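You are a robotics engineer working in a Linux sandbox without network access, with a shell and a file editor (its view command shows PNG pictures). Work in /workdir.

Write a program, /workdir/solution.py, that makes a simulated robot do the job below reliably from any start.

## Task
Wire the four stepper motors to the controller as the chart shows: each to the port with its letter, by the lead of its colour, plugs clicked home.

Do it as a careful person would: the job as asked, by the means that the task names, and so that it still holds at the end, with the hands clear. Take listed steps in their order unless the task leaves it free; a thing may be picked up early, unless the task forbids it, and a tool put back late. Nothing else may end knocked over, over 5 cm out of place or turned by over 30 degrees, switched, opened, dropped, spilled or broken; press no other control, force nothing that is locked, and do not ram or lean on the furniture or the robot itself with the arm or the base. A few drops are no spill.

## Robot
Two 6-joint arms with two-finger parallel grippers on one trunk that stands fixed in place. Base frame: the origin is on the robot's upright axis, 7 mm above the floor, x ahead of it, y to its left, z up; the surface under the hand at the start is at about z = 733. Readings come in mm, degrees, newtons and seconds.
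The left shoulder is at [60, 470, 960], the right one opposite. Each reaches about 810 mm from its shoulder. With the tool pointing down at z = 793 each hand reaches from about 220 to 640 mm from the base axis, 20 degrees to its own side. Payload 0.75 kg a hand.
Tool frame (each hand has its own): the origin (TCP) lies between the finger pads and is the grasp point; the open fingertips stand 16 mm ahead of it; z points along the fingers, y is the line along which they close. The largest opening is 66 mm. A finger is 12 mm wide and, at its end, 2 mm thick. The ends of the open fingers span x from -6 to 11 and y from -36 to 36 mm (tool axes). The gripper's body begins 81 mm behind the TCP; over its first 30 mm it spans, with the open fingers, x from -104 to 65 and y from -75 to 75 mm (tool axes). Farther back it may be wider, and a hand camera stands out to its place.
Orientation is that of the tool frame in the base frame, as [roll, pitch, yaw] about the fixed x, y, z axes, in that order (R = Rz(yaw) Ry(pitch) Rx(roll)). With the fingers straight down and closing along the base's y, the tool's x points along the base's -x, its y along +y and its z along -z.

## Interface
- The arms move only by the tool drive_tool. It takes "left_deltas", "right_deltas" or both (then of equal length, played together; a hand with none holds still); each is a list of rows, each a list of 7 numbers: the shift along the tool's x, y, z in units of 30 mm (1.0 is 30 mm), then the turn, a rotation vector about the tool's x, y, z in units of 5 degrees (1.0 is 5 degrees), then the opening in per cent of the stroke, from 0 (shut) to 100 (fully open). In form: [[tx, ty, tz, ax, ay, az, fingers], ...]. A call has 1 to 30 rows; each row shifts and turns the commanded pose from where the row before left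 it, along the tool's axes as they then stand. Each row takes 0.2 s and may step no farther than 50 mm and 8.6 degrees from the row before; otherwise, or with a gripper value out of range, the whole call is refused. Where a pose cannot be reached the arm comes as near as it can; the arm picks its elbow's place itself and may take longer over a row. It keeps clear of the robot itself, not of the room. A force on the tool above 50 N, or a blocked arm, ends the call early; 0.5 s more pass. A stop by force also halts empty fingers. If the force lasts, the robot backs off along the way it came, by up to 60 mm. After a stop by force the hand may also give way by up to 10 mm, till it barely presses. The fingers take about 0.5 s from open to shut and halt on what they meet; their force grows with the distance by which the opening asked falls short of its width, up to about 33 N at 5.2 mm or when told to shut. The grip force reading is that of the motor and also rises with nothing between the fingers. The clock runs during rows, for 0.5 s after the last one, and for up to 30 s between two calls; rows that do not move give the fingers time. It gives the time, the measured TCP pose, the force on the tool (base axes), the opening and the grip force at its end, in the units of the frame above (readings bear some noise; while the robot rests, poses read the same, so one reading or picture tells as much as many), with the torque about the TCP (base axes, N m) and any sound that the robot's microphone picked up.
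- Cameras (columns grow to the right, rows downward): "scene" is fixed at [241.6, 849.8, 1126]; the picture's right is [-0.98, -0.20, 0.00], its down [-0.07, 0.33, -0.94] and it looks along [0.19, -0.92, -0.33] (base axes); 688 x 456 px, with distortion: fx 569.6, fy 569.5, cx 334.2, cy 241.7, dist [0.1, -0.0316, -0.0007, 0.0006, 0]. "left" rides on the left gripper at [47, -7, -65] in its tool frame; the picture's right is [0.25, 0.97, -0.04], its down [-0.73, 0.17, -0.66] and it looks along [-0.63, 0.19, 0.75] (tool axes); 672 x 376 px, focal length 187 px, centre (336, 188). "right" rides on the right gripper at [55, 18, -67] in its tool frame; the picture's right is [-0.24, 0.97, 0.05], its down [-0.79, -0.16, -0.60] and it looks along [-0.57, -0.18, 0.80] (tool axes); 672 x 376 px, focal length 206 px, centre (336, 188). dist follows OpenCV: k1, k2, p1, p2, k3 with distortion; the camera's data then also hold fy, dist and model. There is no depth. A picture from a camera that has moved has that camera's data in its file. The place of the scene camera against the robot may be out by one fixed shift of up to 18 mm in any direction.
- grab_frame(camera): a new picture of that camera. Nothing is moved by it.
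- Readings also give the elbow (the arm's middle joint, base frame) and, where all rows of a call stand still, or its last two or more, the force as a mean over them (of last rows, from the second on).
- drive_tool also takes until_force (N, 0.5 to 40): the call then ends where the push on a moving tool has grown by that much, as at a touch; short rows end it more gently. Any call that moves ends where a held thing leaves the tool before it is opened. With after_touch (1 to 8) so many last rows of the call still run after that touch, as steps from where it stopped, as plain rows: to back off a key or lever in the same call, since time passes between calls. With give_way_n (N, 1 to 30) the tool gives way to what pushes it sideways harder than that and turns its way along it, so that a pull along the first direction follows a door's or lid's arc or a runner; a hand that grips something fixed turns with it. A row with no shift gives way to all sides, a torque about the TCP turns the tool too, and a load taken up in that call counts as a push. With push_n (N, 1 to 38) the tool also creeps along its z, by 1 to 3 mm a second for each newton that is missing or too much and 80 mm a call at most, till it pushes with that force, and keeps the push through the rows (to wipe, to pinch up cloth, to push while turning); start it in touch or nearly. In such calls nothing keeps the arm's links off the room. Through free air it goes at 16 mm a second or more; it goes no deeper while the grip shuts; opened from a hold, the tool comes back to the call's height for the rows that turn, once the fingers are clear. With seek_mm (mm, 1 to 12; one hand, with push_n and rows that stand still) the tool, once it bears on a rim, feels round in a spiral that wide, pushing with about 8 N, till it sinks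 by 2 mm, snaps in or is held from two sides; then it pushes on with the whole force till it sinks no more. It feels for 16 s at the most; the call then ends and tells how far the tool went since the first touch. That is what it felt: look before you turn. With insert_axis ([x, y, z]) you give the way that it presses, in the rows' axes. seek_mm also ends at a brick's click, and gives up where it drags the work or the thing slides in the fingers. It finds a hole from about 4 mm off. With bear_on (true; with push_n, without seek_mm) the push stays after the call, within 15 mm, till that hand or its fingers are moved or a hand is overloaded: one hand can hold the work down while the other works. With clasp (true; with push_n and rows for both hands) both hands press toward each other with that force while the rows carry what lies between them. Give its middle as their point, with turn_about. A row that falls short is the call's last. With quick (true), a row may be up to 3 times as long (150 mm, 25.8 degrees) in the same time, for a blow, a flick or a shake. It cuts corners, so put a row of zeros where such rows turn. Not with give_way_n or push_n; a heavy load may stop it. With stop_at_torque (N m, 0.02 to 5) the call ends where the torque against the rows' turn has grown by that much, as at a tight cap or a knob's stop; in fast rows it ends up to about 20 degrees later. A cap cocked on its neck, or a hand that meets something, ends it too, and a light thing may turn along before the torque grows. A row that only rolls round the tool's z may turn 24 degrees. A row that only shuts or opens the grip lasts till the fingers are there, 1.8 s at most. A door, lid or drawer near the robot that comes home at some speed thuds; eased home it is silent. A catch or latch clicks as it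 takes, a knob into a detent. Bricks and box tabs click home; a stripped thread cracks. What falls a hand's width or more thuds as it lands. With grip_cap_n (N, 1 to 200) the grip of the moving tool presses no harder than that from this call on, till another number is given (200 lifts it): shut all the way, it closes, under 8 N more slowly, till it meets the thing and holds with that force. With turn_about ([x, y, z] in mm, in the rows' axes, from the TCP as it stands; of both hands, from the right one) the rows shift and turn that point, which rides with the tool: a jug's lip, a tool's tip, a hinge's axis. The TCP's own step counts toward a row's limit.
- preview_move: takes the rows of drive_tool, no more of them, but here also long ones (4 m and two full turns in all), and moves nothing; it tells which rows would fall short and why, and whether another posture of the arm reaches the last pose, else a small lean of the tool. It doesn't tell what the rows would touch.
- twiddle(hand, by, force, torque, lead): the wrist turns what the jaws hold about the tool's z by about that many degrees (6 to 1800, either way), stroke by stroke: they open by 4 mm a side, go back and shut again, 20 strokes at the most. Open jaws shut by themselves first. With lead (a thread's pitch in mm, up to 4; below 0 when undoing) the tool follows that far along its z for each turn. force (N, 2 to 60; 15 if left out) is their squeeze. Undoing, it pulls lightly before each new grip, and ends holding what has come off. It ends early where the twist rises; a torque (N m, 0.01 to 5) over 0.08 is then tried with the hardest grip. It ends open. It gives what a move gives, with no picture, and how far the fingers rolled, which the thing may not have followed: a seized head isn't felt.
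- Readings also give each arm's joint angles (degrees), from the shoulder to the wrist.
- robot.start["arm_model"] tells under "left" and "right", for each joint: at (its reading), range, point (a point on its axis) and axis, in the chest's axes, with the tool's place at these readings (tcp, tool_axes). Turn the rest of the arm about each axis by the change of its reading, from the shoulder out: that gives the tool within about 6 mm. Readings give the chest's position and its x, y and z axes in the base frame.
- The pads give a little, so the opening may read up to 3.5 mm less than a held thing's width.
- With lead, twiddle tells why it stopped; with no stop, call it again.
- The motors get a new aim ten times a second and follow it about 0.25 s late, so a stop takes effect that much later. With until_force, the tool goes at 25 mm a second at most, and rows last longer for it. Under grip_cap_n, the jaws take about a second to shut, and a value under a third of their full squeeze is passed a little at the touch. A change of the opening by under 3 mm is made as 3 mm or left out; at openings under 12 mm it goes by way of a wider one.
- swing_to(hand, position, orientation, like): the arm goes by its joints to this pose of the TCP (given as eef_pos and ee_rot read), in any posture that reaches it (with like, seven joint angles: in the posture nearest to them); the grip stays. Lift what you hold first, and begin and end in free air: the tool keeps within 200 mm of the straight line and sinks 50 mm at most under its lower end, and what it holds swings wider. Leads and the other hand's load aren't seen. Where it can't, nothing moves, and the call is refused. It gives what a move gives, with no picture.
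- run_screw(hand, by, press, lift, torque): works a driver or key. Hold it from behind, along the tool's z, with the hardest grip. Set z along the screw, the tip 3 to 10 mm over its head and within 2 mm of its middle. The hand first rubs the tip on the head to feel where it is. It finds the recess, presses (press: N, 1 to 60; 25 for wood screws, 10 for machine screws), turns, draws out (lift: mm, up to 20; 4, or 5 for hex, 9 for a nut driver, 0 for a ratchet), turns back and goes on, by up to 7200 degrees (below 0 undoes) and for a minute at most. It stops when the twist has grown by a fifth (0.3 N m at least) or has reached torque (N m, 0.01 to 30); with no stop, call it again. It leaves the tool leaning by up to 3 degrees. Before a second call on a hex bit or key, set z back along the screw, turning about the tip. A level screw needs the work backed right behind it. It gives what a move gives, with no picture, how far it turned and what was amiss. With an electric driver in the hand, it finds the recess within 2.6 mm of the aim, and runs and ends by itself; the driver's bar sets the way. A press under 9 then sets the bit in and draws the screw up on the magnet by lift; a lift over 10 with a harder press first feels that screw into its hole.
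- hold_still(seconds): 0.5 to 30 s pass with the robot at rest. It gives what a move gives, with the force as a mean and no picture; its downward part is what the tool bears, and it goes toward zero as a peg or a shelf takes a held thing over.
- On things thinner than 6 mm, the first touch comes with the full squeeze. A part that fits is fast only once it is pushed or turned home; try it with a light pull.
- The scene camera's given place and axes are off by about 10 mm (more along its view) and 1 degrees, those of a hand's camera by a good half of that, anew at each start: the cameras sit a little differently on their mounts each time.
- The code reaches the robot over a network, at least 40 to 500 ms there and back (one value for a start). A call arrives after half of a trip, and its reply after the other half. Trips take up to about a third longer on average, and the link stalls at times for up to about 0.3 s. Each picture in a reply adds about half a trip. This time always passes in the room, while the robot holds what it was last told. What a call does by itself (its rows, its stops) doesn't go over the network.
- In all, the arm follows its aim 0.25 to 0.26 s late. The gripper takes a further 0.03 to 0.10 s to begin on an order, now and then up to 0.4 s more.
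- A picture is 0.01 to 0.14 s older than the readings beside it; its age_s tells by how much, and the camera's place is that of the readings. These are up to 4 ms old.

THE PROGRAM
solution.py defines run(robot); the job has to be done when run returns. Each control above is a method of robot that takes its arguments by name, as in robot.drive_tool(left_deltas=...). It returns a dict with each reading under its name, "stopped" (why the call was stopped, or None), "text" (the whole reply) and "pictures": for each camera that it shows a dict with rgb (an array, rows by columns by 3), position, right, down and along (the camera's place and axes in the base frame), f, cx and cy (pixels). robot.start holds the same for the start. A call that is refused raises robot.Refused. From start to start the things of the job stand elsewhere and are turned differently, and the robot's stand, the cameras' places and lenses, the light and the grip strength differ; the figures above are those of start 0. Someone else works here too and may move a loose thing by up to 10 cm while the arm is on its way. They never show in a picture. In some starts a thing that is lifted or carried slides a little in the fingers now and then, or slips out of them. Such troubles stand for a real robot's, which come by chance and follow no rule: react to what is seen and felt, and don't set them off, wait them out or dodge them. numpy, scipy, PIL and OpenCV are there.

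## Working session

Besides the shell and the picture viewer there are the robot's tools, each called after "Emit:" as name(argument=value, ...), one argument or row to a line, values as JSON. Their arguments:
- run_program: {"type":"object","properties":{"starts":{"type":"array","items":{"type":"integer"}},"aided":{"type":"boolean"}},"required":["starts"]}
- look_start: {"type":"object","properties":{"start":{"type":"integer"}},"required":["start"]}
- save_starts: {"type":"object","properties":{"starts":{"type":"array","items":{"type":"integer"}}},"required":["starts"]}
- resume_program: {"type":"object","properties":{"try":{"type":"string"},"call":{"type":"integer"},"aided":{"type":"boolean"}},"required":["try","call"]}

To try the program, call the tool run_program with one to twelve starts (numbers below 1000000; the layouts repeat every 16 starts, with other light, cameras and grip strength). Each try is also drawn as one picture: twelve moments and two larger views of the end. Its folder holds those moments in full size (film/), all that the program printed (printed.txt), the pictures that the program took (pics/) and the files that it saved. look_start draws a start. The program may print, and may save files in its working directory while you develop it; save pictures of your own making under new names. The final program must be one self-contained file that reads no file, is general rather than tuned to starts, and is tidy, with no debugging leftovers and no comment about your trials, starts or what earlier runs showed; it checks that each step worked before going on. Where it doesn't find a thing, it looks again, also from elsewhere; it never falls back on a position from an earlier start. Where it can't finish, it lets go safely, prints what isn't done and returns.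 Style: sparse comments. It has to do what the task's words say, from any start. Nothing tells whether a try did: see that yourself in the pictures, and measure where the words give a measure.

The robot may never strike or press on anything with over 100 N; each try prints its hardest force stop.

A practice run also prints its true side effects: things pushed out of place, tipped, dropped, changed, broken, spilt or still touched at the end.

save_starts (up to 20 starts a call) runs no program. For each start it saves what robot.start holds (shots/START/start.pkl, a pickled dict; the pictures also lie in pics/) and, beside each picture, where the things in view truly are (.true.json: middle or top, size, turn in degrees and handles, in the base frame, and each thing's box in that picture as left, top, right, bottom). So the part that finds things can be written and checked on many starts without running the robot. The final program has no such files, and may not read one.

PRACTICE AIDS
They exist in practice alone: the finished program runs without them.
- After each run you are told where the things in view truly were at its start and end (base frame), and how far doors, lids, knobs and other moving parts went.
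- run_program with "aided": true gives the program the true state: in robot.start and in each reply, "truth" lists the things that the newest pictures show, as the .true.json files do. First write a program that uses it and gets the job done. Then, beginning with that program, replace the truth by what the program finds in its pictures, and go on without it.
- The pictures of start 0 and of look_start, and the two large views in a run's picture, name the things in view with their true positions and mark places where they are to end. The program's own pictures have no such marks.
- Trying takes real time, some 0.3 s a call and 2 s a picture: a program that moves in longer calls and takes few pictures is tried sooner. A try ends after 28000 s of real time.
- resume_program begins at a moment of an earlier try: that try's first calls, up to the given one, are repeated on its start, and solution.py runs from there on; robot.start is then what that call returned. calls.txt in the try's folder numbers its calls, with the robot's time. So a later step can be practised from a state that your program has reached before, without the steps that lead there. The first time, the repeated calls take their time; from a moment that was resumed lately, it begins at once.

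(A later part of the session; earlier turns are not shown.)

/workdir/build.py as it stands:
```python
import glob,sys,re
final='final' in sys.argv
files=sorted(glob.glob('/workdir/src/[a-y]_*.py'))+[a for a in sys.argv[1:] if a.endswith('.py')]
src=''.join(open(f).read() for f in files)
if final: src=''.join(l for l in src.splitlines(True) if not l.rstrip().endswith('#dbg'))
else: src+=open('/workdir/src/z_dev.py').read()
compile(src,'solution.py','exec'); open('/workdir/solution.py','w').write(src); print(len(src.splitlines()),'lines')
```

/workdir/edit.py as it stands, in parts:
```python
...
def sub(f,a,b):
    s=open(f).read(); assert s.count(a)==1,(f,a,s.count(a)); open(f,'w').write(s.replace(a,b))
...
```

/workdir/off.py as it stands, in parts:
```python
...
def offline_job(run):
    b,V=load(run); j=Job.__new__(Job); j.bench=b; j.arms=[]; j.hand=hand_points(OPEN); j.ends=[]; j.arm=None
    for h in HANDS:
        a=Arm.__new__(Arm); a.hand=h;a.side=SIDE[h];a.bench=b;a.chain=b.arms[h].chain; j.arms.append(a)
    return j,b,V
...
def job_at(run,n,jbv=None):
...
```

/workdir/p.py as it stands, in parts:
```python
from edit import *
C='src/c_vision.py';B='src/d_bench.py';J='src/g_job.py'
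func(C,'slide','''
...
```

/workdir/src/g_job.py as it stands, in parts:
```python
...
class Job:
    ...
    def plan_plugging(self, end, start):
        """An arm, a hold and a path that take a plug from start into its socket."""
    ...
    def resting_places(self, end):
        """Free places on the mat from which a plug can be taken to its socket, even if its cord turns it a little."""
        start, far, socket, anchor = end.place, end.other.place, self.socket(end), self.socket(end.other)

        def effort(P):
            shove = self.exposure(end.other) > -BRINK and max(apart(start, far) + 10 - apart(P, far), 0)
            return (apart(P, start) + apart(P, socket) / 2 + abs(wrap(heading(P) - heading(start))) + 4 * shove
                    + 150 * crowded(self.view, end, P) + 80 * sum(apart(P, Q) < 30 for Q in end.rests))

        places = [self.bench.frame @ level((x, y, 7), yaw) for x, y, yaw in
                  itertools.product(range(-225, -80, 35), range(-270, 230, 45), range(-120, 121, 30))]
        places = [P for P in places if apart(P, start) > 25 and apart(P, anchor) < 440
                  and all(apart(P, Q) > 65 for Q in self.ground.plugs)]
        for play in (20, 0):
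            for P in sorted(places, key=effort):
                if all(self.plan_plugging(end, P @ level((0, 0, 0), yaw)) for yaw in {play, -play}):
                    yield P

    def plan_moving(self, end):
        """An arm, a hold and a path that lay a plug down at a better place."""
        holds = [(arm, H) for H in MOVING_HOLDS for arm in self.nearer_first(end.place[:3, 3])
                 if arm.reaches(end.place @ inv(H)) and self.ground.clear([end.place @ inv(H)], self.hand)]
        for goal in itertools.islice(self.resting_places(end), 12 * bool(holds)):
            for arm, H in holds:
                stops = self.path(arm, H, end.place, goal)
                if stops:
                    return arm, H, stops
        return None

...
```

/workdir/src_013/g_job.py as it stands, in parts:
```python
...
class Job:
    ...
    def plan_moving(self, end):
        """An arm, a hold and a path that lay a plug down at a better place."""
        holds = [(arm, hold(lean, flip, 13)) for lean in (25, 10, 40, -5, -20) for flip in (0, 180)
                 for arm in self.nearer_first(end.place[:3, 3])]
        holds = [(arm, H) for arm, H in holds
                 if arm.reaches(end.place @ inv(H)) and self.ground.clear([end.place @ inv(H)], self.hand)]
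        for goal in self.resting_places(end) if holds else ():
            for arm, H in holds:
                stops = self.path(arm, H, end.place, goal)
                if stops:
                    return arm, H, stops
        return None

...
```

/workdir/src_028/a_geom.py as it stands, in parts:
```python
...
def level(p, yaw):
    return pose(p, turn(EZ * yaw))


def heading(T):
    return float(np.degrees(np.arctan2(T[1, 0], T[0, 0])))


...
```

```bash
cd /workdir && python3 - <<'E'
from edit import *
g='src/g_job.py'
sub(g,'''        for play in (20, 0):
            for P in sorted(places, key=effort):
                if all(self.plan_plugging(end, P @ level((0, 0, 0), yaw)) for yaw in {play, -play}):
                    yield P
''','''        for play in (40, 20, 0) if end.rests else (20, 0):
            sound = (P for P in sorted(places, key=effort)
                     if all(self.plan_plugging(end, P @ level((0, 0, 0), yaw)) for yaw in {play, -play}))
            yield from itertools.islice(sound, 12)
''')
sub(g,'''        for goal in itertools.islice(self.resting_places(end), 12 * bool(holds)):
''','''        for goal in self.resting_places(end) if holds else ():
''')
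E
cat > t57.py <<'E'
from off import *
for run,ns in (('runs/029_start75',(120,459,481,576,599)),('runs/029_start59',(180,)),('runs/022_start43',(318,))):
    jbv=offline_job(run)
    for n in ns:
        j,b,V,e=job_at(run,n,jbv)
        for rests in ([],[e.place]):
            e.rests=rests; t=time.time(); p=j.plan_moving(e)
            G=p and p[2][-1]@p[1]
            print(run[5:],n,len(rests),e.place[:2,3].round(),round(heading(e.place)),'->',p and (p[0].hand,G[:2,3].round(),round(heading(G)),bool(j.plan_plugging(e,G))),round(time.time()-t,1))
E
python3 t57.py
```

```text
029_start75 120 0 [456. -77.] -26 -> ('right', array([425., -27.]), -23, True) 1.7
029_start75 120 1 [456. -77.] -26 -> ('right', array([356., -35.]), 7, False) 4.1
029_start75 459 0 [452. -72.] -77 -> ('right', array([425., -27.]), -23, True) 0.8
029_start75 459 1 [452. -72.] -77 -> ('right', array([385.,  14.]), 7, True) 2.0
029_start75 481 0 [428. -46.] -47 -> ('right', array([465., -67.]), -23, True) 0.6
029_start75 481 1 [428. -46.] -47 -> ('right', array([385.,  14.]), 7, True) 1.8
029_start75 576 0 [367. -10.] -67 -> ('right', array([385.,  14.]), -23, True) 1.1
029_start75 576 1 [367. -10.] -67 -> ('right', array([380.,  59.]), 7, True) 1.8
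029_start75 599 0 [340. -19.] -70 -> ('right', array([351.,  10.]), -23, True) 1.3
029_start75 599 1 [340. -19.] -70 -> ('right', array([351.,  10.]), 7, True) 2.3
029_start59 180 0 [432. -56.] -47 -> ('right', array([500., -63.]), -23, True) 0.6
029_start59 180 1 [432. -56.] -47 -> ('left', array([445., 111.]), 7, True) 2.1
022_start43 318 0 [ 354. -118.] -74 -> ('right', array([391., -30.]), -23, True) 0.9
022_start43 318 1 [ 354. -118.] -74 -> ('right', array([415.,  63.]), 7, True) 3.2
```

```bash
cd /workdir && sed -i 's/for yaw in {play, -play}/for yaw in {play, 0, -play}/' src/g_job.py && python3 t57.py | head -4 && python3 build.py final && awk 'length>120' solution.py; python3 build.py
```

```text
029_start75 120 0 [456. -77.] -26 -> ('right', array([425., -27.]), -23, True) 1.8
029_start75 120 1 [456. -77.] -26 -> ('right', array([425., -27.]), -23, True) 9.7
029_start75 459 0 [452. -72.] -77 -> ('right', array([425., -27.]), -23, True) 0.8
029_start75 459 1 [452. -72.] -77 -> ('right', array([385.,  14.]), 7, True) 2.2
1826 lines
1886 lines
```

Emit:
run_program(
  starts=[107,75,47,48,50,51,54,60,61,62,63,102],
  aided=true,
)

```text
start 107: the program ran to its end; ended at 1012 s after 514 calls; force stops 0; side effects: none; picture: runs/030_start107/film.png
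truly, at the start (base frame, mm): green motor lead middle [363.0, 137.0, 745.0]; green motor plug middle [309.0, 373.0, 750.0], turned 1.0 degrees; green motor plug middle [423.0, -99.0, 750.0], turned -172.0 degrees; yellow motor lead middle [362.0, 47.0, 746.0]; yellow motor plug middle [346.0, 292.0, 750.0], turned 1.0 degrees; yellow motor plug middle [423.0, -195.0, 750.0], turned -165.0 degrees; blue motor lead middle [496.0, 42.0, 745.0]; blue motor plug middle [421.0, 247.0, 750.0], turned 68.0 degrees; blue motor plug middle [523.0, -167.0, 750.0], turned -113.0 degrees; red motor lead middle [541.0, 82.0, 745.0]; red motor plug middle [437.0, 286.0, 750.0], turned 51.0 degrees; red motor plug middle [557.0, -152.0, 750.0], turned 177.0 degrees; dropper bottle middle [317.0, 460.0, 794.0], turned -84.0 degrees; dusting brush middle [251.0, 533.0, 795.0], turned -60.0 degrees
truly, at the end (base frame, mm): green motor lead middle [426.0, 155.0, 754.0]; green motor plug middle [543.0, 241.0, 772.0], turned -84.0 degrees; green motor plug middle [562.0, 81.0, 772.0], turned -83.0 degrees; yellow motor lead middle [487.0, 84.0, 761.0]; yellow motor plug middle [538.0, 285.0, 772.0], turned -83.0 degrees; yellow motor plug middle [585.0, -112.0, 773.0], turned -85.0 degrees; blue motor lead middle [512.0, 96.0, 754.0]; blue motor plug middle [548.0, 197.0, 773.0], turned -84.0 degrees; blue motor plug middle [577.0, -48.0, 772.0], turned -81.0 degrees; red motor lead middle [465.0, 178.0, 754.0]; red motor plug middle [533.0, 329.0, 772.0], turned -84.0 degrees; red motor plug middle [569.0, 17.0, 772.0], turned -84.0 degrees; dropper bottle middle [317.0, 460.0, 794.0], turned -84.0 degrees; dusting brush middle [251.0, 533.0, 795.0], turned -60.0 degrees;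 grease pot middle [257.0, 591.0, 774.0], turned -43.0 degrees; cleaning caddy middle [436.0, 599.0, 762.0], turned -92.0 degrees
All eight plugs are home.

start 75: the program ran to its end; ended at 852 s after 501 calls; force stops 0; side effects: none; picture: runs/030_start75/film.png
truly, at the start (base frame, mm): green motor lead middle [363.0, 137.0, 745.0]; green motor plug middle [309.0, 373.0, 750.0], turned 1.0 degrees; green motor plug middle [424.0, -99.0, 750.0], turned -172.0 degrees; yellow motor lead middle [362.0, 46.0, 746.0]; yellow motor plug middle [347.0, 291.0, 750.0], turned -1.0 degrees; yellow motor plug middle [423.0, -195.0, 750.0], turned -165.0 degrees; blue motor lead middle [497.0, 41.0, 745.0]; blue motor plug middle [421.0, 247.0, 750.0], turned 68.0 degrees; blue motor plug middle [521.0, -174.0, 750.0], turned -118.0 degrees; red motor lead middle [542.0, 82.0, 745.0]; red motor plug middle [437.0, 286.0, 750.0], turned 51.0 degrees; red motor plug middle [556.0, -153.0, 750.0], turned 176.0 degrees; dropper bottle middle [317.0, 460.0, 794.0], turned -84.0 degrees
truly, at the end (base frame, mm): green motor lead middle [426.0, 155.0, 754.0]; green motor plug middle [543.0, 241.0, 772.0], turned -84.0 degrees; green motor plug middle [562.0, 81.0, 772.0], turned -82.0 degrees; yellow motor lead middle [485.0, 83.0, 760.0]; yellow motor plug middle [538.0, 285.0, 772.0], turned -82.0 degrees; yellow motor plug middle [584.0, -111.0, 772.0], turned -86.0 degrees; blue motor lead middle [517.0, 93.0, 753.0]; blue motor plug middle [548.0, 197.0, 772.0], turned -84.0 degrees; blue motor plug middle [577.0, -48.0, 772.0], turned -82.0 degrees; red motor lead middle [465.0, 167.0, 753.0]; red motor plug middle [532.0, 328.0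, 772.0], turned -82.0 degrees; red motor plug middle [570.0, 17.0, 772.0], turned -83.0 degrees; dropper bottle middle [317.0, 460.0, 794.0], turned -84.0 degrees; dusting brush middle [251.0, 533.0, 795.0], turned -60.0 degrees; grease pot middle [257.0, 591.0, 774.0], turned -43.0 degrees; bed glue stick middle [252.0, 702.0, 789.0], turned -97.0 degrees
blue lead to E of the controller: the fingers didn't get its plug alone
All eight plugs are home.

start 47: the program ran to its end; ended at 731 s after 463 calls; force stops 0; side effects: none; picture: runs/030_start47/film.png
truly, at the start (base frame, mm): green motor lead middle [306.0, -10.0, 749.0]; green motor plug middle [292.0, 229.0, 753.0], turned 29.0 degrees; green motor plug middle [237.0, -244.0, 753.0], turned 164.0 degrees; yellow motor lead middle [484.0, 51.0, 749.0]; yellow motor plug middle [455.0, 294.0, 753.0], turned 14.0 degrees; yellow motor plug middle [482.0, -193.0, 753.0], turned 167.0 degrees; blue motor lead middle [359.0, 50.0, 749.0]; blue motor plug middle [366.0, 297.0, 753.0], turned -3.0 degrees; blue motor plug middle [327.0, -195.0, 753.0], turned 168.0 degrees; red motor lead middle [451.0, -31.0, 749.0]; red motor plug middle [438.0, 203.0, 753.0], turned 5.0 degrees; red motor plug middle [357.0, -237.0, 753.0], turned 133.0 degrees; dropper bottle middle [380.0, 356.0, 800.0], turned -64.0 degrees; dusting brush middle [336.0, 435.0, 801.0], turned -69.0 degrees
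truly, at the end (base frame, mm): green motor lead middle [408.0, 31.0, 759.0]; green motor plug middle [542.0, 90.0, 774.0], turned -97.0 degrees; green motor plug middle [522.0, -71.0, 776.0], turned -96.0 degrees; yellow motor lead middle [453.0, -57.0, 758.0]; yellow motor plug middle [547.0, 130.0, 774.0], turned -95.0 degrees; yellow motor plug middle [499.0, -264.0, 776.0], turned -99.0 degrees; blue motor lead middle [411.0, -55.0, 758.0]; blue motor plug middle [537.0, 49.0, 774.0], turned -98.0 degrees; blue motor plug middle [507.0, -200.0, 776.0], turned -98.0 degrees; red motor lead middle [431.0, 27.0, 758.0]; red motor plug middle [551.0, 171.0, 774.0], turned -93.0 degrees; red motor plug middle [514.0, -135.0, 776.0], turned -98.0 degrees; dusting brush middle [336.0, 435.0, 801.0], turned -69.0 degrees; dropper bottle middle [380.0, 356.0, 800.0], turned -64.0 degrees; cleaning caddy middle [561.0, 462.0, 767.0], turned -91.0 degrees
green lead to Z of the controller: its plug has moved
All eight plugs are home.

start 48: the program ran to its end; ended at 775 s after 485 calls; force stops 0; side effects: none; picture: runs/030_start48/film.png
truly, at the start (base frame, mm): green motor lead middle [355.0, 122.0, 736.0]; green motor plug middle [394.0, 367.0, 740.0], turned 1.0 degrees; green motor plug middle [267.0, -108.0, 740.0], turned 154.0 degrees; yellow motor lead middle [335.0, 38.0, 736.0]; yellow motor plug middle [278.0, 282.0, 740.0], turned 7.0 degrees; yellow motor plug middle [379.0, -206.0, 740.0], turned -165.0 degrees; blue motor lead middle [498.0, 138.0, 736.0]; blue motor plug middle [483.0, 373.0, 740.0], turned 14.0 degrees; blue motor plug middle [440.0, -78.0, 740.0], turned 130.0 degrees; red motor lead middle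 [510.0, 123.0, 736.0]; red motor plug middle [423.0, 347.0, 740.0], turned 33.0 degrees; red motor plug middle [500.0, -115.0, 740.0], turned 163.0 degrees; dusting brush middle [327.0, 485.0, 788.0], turned -133.0 degrees; dropper bottle middle [259.0, 430.0, 786.0], turned -122.0 degrees; cleaning caddy middle [480.0, 578.0, 754.0], turned -52.0 degrees; bed glue stick middle [275.0, 672.0, 781.0], turned -68.0 degrees
truly, at the end (base frame, mm): green motor lead middle [406.0, 145.0, 745.0]; green motor plug middle [527.0, 218.0, 762.0], turned -87.0 degrees; green motor plug middle [538.0, 57.0, 763.0], turned -86.0 degrees; yellow motor lead middle [464.0, 57.0, 755.0]; yellow motor plug middle [524.0, 261.0, 762.0], turned -85.0 degrees; yellow motor plug middle [551.0, -137.0, 763.0], turned -87.0 degrees; blue motor lead middle [427.0, 60.0, 744.0]; blue motor plug middle [530.0, 173.0, 762.0], turned -86.0 degrees; blue motor plug middle [546.0, -72.0, 763.0], turned -88.0 degrees; red motor lead middle [429.0, 137.0, 743.0]; red motor plug middle [519.0, 304.0, 762.0], turned -82.0 degrees; red motor plug middle [541.0, -7.0, 763.0], turned -89.0 degrees; dropper bottle middle [259.0, 430.0, 786.0], turned -122.0 degrees; dusting brush middle [327.0, 485.0, 788.0], turned -133.0 degrees; cleaning caddy middle [480.0, 578.0, 754.0], turned -52.0 degrees
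blue lead to E of the controller: the fingers didn't get its cord alone
All eight plugs are home.

start 50: the program ran to its end; ended at 681 s after 455 calls; force stops 0; side effects: none; picture: runs/030_start50/film.png
truly, at the start (base frame, mm): green motor lead middle [313.0, -1.0, 747.0]; green motor plug middle [373.0, 240.0, 751.0], turned -14.0 degrees; green motor plug middle [254.0, -242.0, 751.0], turned 166.0 degrees; yellow motor lead middle [309.0, -78.0, 749.0]; yellow motor plug middle [319.0, 156.0, 751.0], turned -21.0 degrees; yellow motor plug middle [350.0, -311.0, 751.0], turned -140.0 degrees; blue motor lead middle [321.0, -98.0, 747.0]; blue motor plug middle [386.0, 141.0, 751.0], turned -15.0 degrees; blue motor plug middle [256.0, -338.0, 751.0], turned 165.0 degrees; red motor lead middle [479.0, -1.0, 747.0]; red motor plug middle [407.0, 184.0, 751.0], turned 71.0 degrees; red motor plug middle [407.0, -214.0, 751.0], turned 163.0 degrees; dropper bottle middle [304.0, 320.0, 793.0], turned -108.0 degrees; dusting brush middle [371.0, 357.0, 794.0], turned -108.0 degrees
truly, at the end (base frame, mm): green motor lead middle [396.0, -20.0, 759.0]; green motor plug middle [529.0, 44.0, 774.0], turned -95.0 degrees; green motor plug middle [514.0, -117.0, 775.0], turned -93.0 degrees; yellow motor lead middle [441.0, -107.0, 762.0]; yellow motor plug middle [532.0, 86.0, 773.0], turned -91.0 degrees; yellow motor plug middle [498.0, -310.0, 774.0], turned -95.0 degrees; blue motor lead middle [401.0, -107.0, 756.0]; blue motor plug middle [525.0, 2.0, 773.0], turned -94.0 degrees; blue motor plug middle [504.0, -246.0, 774.0], turned -95.0 degrees; red motor lead middle [424.0, -14.0, 754.0]; red motor plug middle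 [536.0, 129.0, 773.0], turned -95.0 degrees; red motor plug middle [509.0, -181.0, 774.0], turned -95.0 degrees; dropper bottle middle [304.0, 320.0, 793.0], turned -108.0 degrees; dusting brush middle [371.0, 357.0, 794.0], turned -108.0 degrees; grease pot middle [335.0, 471.0, 774.0], turned -90.0 degrees; bed glue stick middle [405.0, 527.0, 788.0], turned -109.0 degrees
All eight plugs are home.

start 51: the program ran to its end; ended at 755 s after 526 calls; force stops 0; side effects: none; picture: runs/030_start51/film.png
truly, at the start (base frame, mm): green motor lead middle [329.0, 45.0, 737.0]; green motor plug middle [321.0, 290.0, 741.0], turned 6.0 degrees; green motor plug middle [277.0, -191.0, 741.0], turned 161.0 degrees; yellow motor lead middle [360.0, 37.0, 737.0]; yellow motor plug middle [365.0, 286.0, 741.0], turned 0.0 degrees; yellow motor plug middle [367.0, -208.0, 741.0], turned -154.0 degrees; blue motor lead middle [420.0, 116.0, 738.0]; blue motor plug middle [463.0, 350.0, 741.0], turned -48.0 degrees; blue motor plug middle [493.0, -96.0, 741.0], turned -120.0 degrees; red motor lead middle [445.0, 83.0, 737.0]; red motor plug middle [438.0, 304.0, 741.0], turned -25.0 degrees; red motor plug middle [436.0, -151.0, 741.0], turned 175.0 degrees; dusting brush middle [351.0, 516.0, 785.0], turned -41.0 degrees; dropper bottle middle [292.0, 446.0, 784.0], turned -135.0 degrees; cleaning caddy middle [546.0, 550.0, 753.0], turned -88.0 degrees; bed glue stick middle [354.0, 682.0, 779.0], turned -128.0 degrees
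truly, at the end (base frame, mm): green motor lead middle [421.0, 139.0, 748.0]; green motor plug middle [544.0, 219.0, 763.0], turned -88.0 degrees; green motor plug middle [550.0, 58.0, 764.0], turned -86.0 degrees; yellow motor lead middle [476.0, 63.0, 753.0]; yellow motor plug middle [542.0, 262.0, 763.0], turned -86.0 degrees; yellow motor plug middle [557.0, -136.0, 764.0], turned -90.0 degrees; blue motor lead middle [435.0, 52.0, 744.0]; blue motor plug middle [546.0, 177.0, 763.0], turned -89.0 degrees; blue motor plug middle [555.0, -72.0, 764.0], turned -88.0 degrees; red motor lead middle [449.0, 143.0, 744.0]; red motor plug middle [540.0, 305.0, 762.0], turned -86.0 degrees; red motor plug middle [552.0, -6.0, 764.0], turned -89.0 degrees; dropper bottle middle [293.0, 447.0, 784.0], turned -135.0 degrees; dusting brush middle [351.0, 516.0, 785.0], turned -41.0 degrees; cleaning caddy middle [546.0, 550.0, 753.0], turned -88.0 degrees
red lead to X of the controller: the fingers didn't get its plug alone
red lead to X of the controller: the left arm was stopped (stopped in row 7 (left hand): the held thing left the tool; the commanded pose is now the measured one)
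All eight plugs are home.

start 54: the program ran to its end; ended at 849 s after 564 calls; force stops 0; side effects: none; picture: runs/030_start54/film.png
truly, at the start (base frame, mm): green motor lead middle [311.0, -7.0, 738.0]; green motor plug middle [335.0, 232.0, 742.0], turned -27.0 degrees; green motor plug middle [303.0, -250.0, 742.0], turned 179.0 degrees; yellow motor lead middle [429.0, -22.0, 738.0]; yellow motor plug middle [429.0, 210.0, 742.0], turned -35.0 degrees; yellow motor plug middle [470.0, -264.0, 742.0], turned -174.0 degrees; blue motor lead middle [494.0, -94.0, 738.0]; blue motor plug middle [544.0, 148.0, 742.0], turned -11.0 degrees; blue motor plug middle [424.0, -321.0, 742.0], turned 124.0 degrees; red motor lead middle [436.0, -76.0, 739.0]; red motor plug middle [485.0, 148.0, 742.0], turned -11.0 degrees; red motor plug middle [395.0, -309.0, 742.0], turned 139.0 degrees; dropper bottle middle [359.0, 268.0, 789.0], turned -67.0 degrees; dusting brush middle [325.0, 379.0, 790.0], turned -121.0 degrees
truly, at the end (base frame, mm): green motor lead middle [402.0, -1.0, 747.0]; green motor plug middle [534.0, 63.0, 763.0], turned -97.0 degrees; green motor plug middle [520.0, -99.0, 764.0], turned -94.0 degrees; yellow motor lead middle [449.0, -88.0, 750.0]; yellow motor plug middle [538.0, 104.0, 763.0], turned -94.0 degrees; yellow motor plug middle [503.0, -293.0, 764.0], turned -95.0 degrees; blue motor lead middle [411.0, -93.0, 745.0]; blue motor plug middle [531.0, 20.0, 763.0], turned -94.0 degrees; blue motor plug middle [509.0, -228.0, 764.0], turned -94.0 degrees; red motor lead middle [432.0, 4.0, 744.0]; red motor plug middle [541.0, 147.0, 763.0], turned -94.0 degrees; red motor plug middle [514.0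, -163.0, 764.0], turned -96.0 degrees; dusting brush middle [325.0, 379.0, 790.0], turned -121.0 degrees; dropper bottle middle [359.0, 268.0, 789.0], turned -67.0 degrees; cleaning caddy middle [540.0, 374.0, 756.0], turned -104.0 degrees
blue lead to E of the controller: the fingers didn't get its plug alone
blue lead to E of the controller: the fingers didn't get its plug alone
All eight plugs are home.

start 60: the program ran to its end; ended at 677 s after 431 calls; force stops 0; side effects: none; picture: runs/030_start60/film.png
truly, at the start (base frame, mm): green motor lead middle [322.0, -21.0, 739.0]; green motor plug middle [300.0, 221.0, 742.0], turned 7.0 degrees; green motor plug middle [297.0, -252.0, 742.0], turned 149.0 degrees; yellow motor lead middle [340.0, -10.0, 738.0]; yellow motor plug middle [357.0, 226.0, 742.0], turned -15.0 degrees; yellow motor plug middle [324.0, -248.0, 742.0], turned 167.0 degrees; blue motor lead middle [366.0, -17.0, 739.0]; blue motor plug middle [381.0, 199.0, 742.0], turned -30.0 degrees; blue motor plug middle [416.0, -254.0, 742.0], turned 177.0 degrees; red motor lead middle [449.0, -40.0, 738.0]; red motor plug middle [506.0, 164.0, 742.0], turned -60.0 degrees; red motor plug middle [501.0, -279.0, 742.0], turned -165.0 degrees; dropper bottle middle [338.0, 343.0, 791.0], turned -45.0 degrees; dusting brush middle [315.0, 423.0, 792.0], turned -94.0 degrees; cleaning caddy middle [535.0, 408.0, 757.0], turned -93.0 degrees; grease pot middle [329.0, 528.0, 769.0], turned -128.0 degrees
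truly, at the end (base frame, mm): green motor lead middle [402.0, 64.0, 748.0]; green motor plug middle [533.0, 114.0, 765.0], turned -96.0 degrees; green motor plug middle [516.0, -45.0, 765.0], turned -96.0 degrees; yellow motor lead middle [444.0, -33.0, 751.0]; yellow motor plug middle [538.0, 158.0, 765.0], turned -95.0 degrees; yellow motor plug middle [496.0, -239.0, 764.0], turned -97.0 degrees; blue motor lead middle [405.0, -32.0, 747.0]; blue motor plug middle [529.0, 70.0, 765.0], turned -96.0 degrees; blue motor plug middle [503.0, -175.0, 765.0], turned -96.0 degrees; red motor lead middle [426.0, 58.0, 745.0]; red motor plug middle [543.0, 202.0, 765.0], turned -96.0 degrees; red motor plug middle [510.0, -110.0, 765.0], turned -97.0 degrees; dusting brush middle [315.0, 423.0, 792.0], turned -94.0 degrees; dropper bottle middle [338.0, 343.0, 791.0], turned -45.0 degrees; grease pot middle [329.0, 528.0, 769.0], turned -128.0 degrees; cleaning caddy middle [535.0, 408.0, 757.0], turned -93.0 degrees
All eight plugs are home.

start 61: the program ran to its end; ended at 647 s after 418 calls; force stops 0; side effects: none; picture: runs/030_start61/film.png
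truly, at the start (base frame, mm): green motor lead middle [298.0, -72.0, 744.0]; green motor plug middle [310.0, 167.0, 749.0], turned -17.0 degrees; green motor plug middle [249.0, -301.0, 749.0], turned 163.0 degrees; yellow motor lead middle [347.0, 10.0, 744.0]; yellow motor plug middle [369.0, 258.0, 749.0], turned -5.0 degrees; yellow motor plug middle [326.0, -237.0, 749.0], turned 175.0 degrees; blue motor lead middle [444.0, -26.0, 744.0]; blue motor plug middle [479.0, 201.0, 749.0], turned -33.0 degrees; blue motor plug middle [350.0, -236.0, 749.0], turned 145.0 degrees; red motor lead middle [497.0, -1.0, 746.0]; red motor plug middle [521.0, 229.0, 749.0], turned 13.0 degrees; red motor plug middle [410.0, -215.0, 749.0], turned 170.0 degrees; dropper bottle middle [361.0, 326.0, 794.0], turned -75.0 degrees; dusting brush middle [311.0, 376.0, 795.0], turned -74.0 degrees; grease pot middle [332.0, 475.0, 774.0], turned -85.0 degrees
truly, at the end (base frame, mm): green motor lead middle [409.0, 40.0, 755.0]; green motor plug middle [542.0, 100.0, 771.0], turned -96.0 degrees; green motor plug middle [526.0, -61.0, 771.0], turned -95.0 degrees; yellow motor lead middle [453.0, -49.0, 761.0]; yellow motor plug middle [546.0, 142.0, 770.0], turned -94.0 degrees; yellow motor plug middle [507.0, -255.0, 772.0], turned -97.0 degrees; blue motor lead middle [414.0, -60.0, 753.0]; blue motor plug middle [538.0, 58.0, 771.0], turned -97.0 degrees; blue motor plug middle [514.0, -191.0, 771.0], turned -94.0 degrees; red motor lead middle [437.0, 40.0, 752.0]; red motor plug middle [550.0, 184.0, 770.0], turned -95.0 degrees; red motor plug middle [520.0, -126.0, 771.0], turned -96.0 degrees; dusting brush middle [311.0, 376.0, 795.0], turned -74.0 degrees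; dropper bottle middle [361.0, 326.0, 794.0], turned -75.0 degrees
All eight plugs are home.

start 62: the program ran to its end; ended at 744 s after 396 calls; force stops 0; side effects: none; picture: runs/030_start62/film.png
truly, at the start (base frame, mm): green motor lead middle [372.0, 8.0, 750.0]; green motor plug middle [308.0, 241.0, 752.0], turned 19.0 degrees; green motor plug middle [330.0, -201.0, 753.0], turned 130.0 degrees; yellow motor lead middle [378.0, 33.0, 748.0]; yellow motor plug middle [403.0, 264.0, 752.0], turned -33.0 degrees; yellow motor plug middle [374.0, -211.0, 752.0], turned 176.0 degrees; blue motor lead middle [389.0, 4.0, 750.0]; blue motor plug middle [338.0, 241.0, 752.0], turned 1.0 degrees; blue motor plug middle [469.0, -229.0, 752.0], turned -159.0 degrees; red motor lead middle [513.0, -16.0, 748.0]; red motor plug middle [479.0, 209.0, 752.0], turned -21.0 degrees; red motor plug middle [498.0, -248.0, 752.0], turned 161.0 degrees; dropper bottle middle [361.0, 349.0, 799.0], turned -62.0 degrees; dusting brush middle [289.0, 405.0, 800.0], turned -129.0 degrees; grease pot middle [298.0, 536.0, 778.0], turned -92.0 degrees; cleaning caddy middle [525.0, 506.0, 766.0], turned -111.0 degrees
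truly, at the end (base frame, mm): green motor lead middle [413.0, 52.0, 757.0]; green motor plug middle [540.0, 125.0, 774.0], turned -90.0 degrees; green motor plug middle [539.0, -36.0, 775.0], turned -90.0 degrees; yellow motor lead middle [462.0, -31.0, 760.0]; yellow motor plug middle [539.0, 168.0, 774.0], turned -87.0 degrees; yellow motor plug middle [539.0, -230.0, 775.0], turned -92.0 degrees; blue motor lead middle [447.0, -23.0, 758.0]; blue motor plug middle [540.0, 82.0, 775.0], turned -92.0 degrees; blue motor plug middle [539.0, -167.0, 774.0], turned -88.0 degrees; red motor lead middle [440.0, 45.0, 755.0]; red motor plug middle [540.0, 212.0, 774.0], turned -90.0 degrees; red motor plug middle [539.0, -101.0, 775.0], turned -91.0 degrees; dusting brush middle [289.0, 405.0, 800.0], turned -129.0 degrees; dropper bottle middle [361.0, 349.0, 799.0], turned -62.0 degrees; bed glue stick middle [345.0, 578.0, 794.0], turned -88.0 degrees; cleaning caddy middle [525.0, 506.0, 766.0], turned -111.0 degrees
All eight plugs are home.

start 63: the program ran to its end; ended at 815 s after 435 calls; force stops 0; side effects: none; picture: runs/030_start63/film.png
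truly, at the start (base frame, mm): green motor lead middle [306.0, -10.0, 749.0]; green motor plug middle [292.0, 229.0, 753.0], turned 30.0 degrees; green motor plug middle [237.0, -244.0, 753.0], turned 165.0 degrees; yellow motor lead middle [486.0, 50.0, 749.0]; yellow motor plug middle [457.0, 292.0, 753.0], turned 11.0 degrees; yellow motor plug middle [479.0, -190.0, 753.0], turned 161.0 degrees; blue motor lead middle [359.0, 47.0, 749.0]; blue motor plug middle [368.0, 284.0, 753.0], turned -19.0 degrees; blue motor plug middle [331.0, -192.0, 753.0], turned 174.0 degrees; red motor lead middle [451.0, -32.0, 749.0]; red motor plug middle [439.0, 202.0, 753.0], turned 4.0 degrees; red motor plug middle [357.0, -237.0, 753.0], turned 133.0 degrees; dropper bottle middle [380.0, 356.0, 800.0], turned -64.0 degrees; dusting brush middle [336.0, 435.0, 801.0], turned -69.0 degrees; grease pot middle [349.0, 498.0, 779.0], turned -74.0 degrees
truly, at the end (base frame, mm): green motor lead middle [408.0, 32.0, 759.0]; green motor plug middle [542.0, 90.0, 775.0], turned -97.0 degrees; green motor plug middle [522.0, -71.0, 776.0], turned -97.0 degrees; yellow motor lead middle [453.0, -57.0, 758.0]; yellow motor plug middle [547.0, 131.0, 774.0], turned -96.0 degrees; yellow motor plug middle [499.0, -264.0, 776.0], turned -100.0 degrees; blue motor lead middle [410.0, -55.0, 758.0]; blue motor plug middle [537.0, 48.0, 774.0], turned -97.0 degrees; blue motor plug middle [507.0, -199.0, 776.0], turned -99.0 degrees; red motor lead middle [431.0, 31.0, 757.0]; red motor plug middle [551.0, 172.0, 774.0], turned -95.0 degrees; red motor plug middle [514.0, -135.0, 776.0], turned -98.0 degrees; dusting brush middle [336.0, 435.0, 801.0], turned -69.0 degrees;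 dropper bottle middle [380.0, 356.0, 800.0], turned -64.0 degrees; grease pot middle [349.0, 498.0, 779.0], turned -74.0 degrees; cleaning caddy middle [561.0, 462.0, 767.0], turned -91.0 degrees
green lead to Z of the controller: its plug has moved
All eight plugs are home.

start 102: the program ran to its end; ended at 855 s after 515 calls; force stops 0; side effects: none; picture: runs/030_start102/film.png
truly, at the start (base frame, mm): green motor lead middle [313.0, -11.0, 738.0]; green motor plug middle [334.0, 232.0, 742.0], turned -19.0 degrees; green motor plug middle [300.0, -257.0, 742.0], turned 176.0 degrees; yellow motor lead middle [429.0, -22.0, 738.0]; yellow motor plug middle [429.0, 212.0, 742.0], turned -31.0 degrees; yellow motor plug middle [470.0, -264.0, 742.0], turned -174.0 degrees; blue motor lead middle [494.0, -94.0, 738.0]; blue motor plug middle [544.0, 148.0, 742.0], turned -11.0 degrees; blue motor plug middle [424.0, -322.0, 742.0], turned 125.0 degrees; red motor lead middle [437.0, -78.0, 739.0]; red motor plug middle [482.0, 160.0, 742.0], turned 10.0 degrees; red motor plug middle [398.0, -322.0, 742.0], turned 157.0 degrees; dropper bottle middle [359.0, 268.0, 789.0], turned -68.0 degrees; dusting brush middle [325.0, 379.0, 790.0], turned -121.0 degrees
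truly, at the end (base frame, mm): green motor lead middle [401.0, -6.0, 747.0]; green motor plug middle [534.0, 62.0, 763.0], turned -94.0 degrees; green motor plug middle [520.0, -99.0, 764.0], turned -94.0 degrees; yellow motor lead middle [447.0, -86.0, 749.0]; yellow motor plug middle [538.0, 104.0, 763.0], turned -93.0 degrees; yellow motor plug middle [503.0, -293.0, 764.0], turned -96.0 degrees; blue motor lead middle [441.0, -71.0, 747.0]; blue motor plug middle [530.0, 20.0, 764.0], turned -95.0 degrees; blue motor plug middle [509.0, -228.0, 764.0], turned -95.0 degrees; red motor lead middle [439.0, -6.0, 747.0]; red motor plug middle [540.0, 146.0, 764.0], turned -92.0 degrees; red motor plug middle [514.0, -163.0, 764.0], turned -95.0 degrees; dusting brush middle [325.0, 379.0, 790.0], turned -121.0 degrees; grease pot middle [321.0, 469.0, 768.0], turned -59.0 degrees; dropper bottle middle [359.0, 268.0, 789.0], turned -68.0 degrees; cleaning caddy middle [540.0, 374.0, 756.0], turned -104.0 degrees
blue lead to E of the controller: the fingers didn't get its plug alone
blue lead to E of the controller: the fingers didn't get its plug alone
All eight plugs are home.
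```

```bash
cd /workdir && cp -r src src_030 && python3 build.py final && wc -l solution.py && awk 'length>120' solution.py | head; grep -n "note(\|LOG\|dbg\|truth\|open(" solution.py | head; python3 -c "import solution"; python3 -m pyflakes solution.py 2>&1 | head
```

```text
1826 lines
1826 solution.py
python3.13: No module named pyflakes
```

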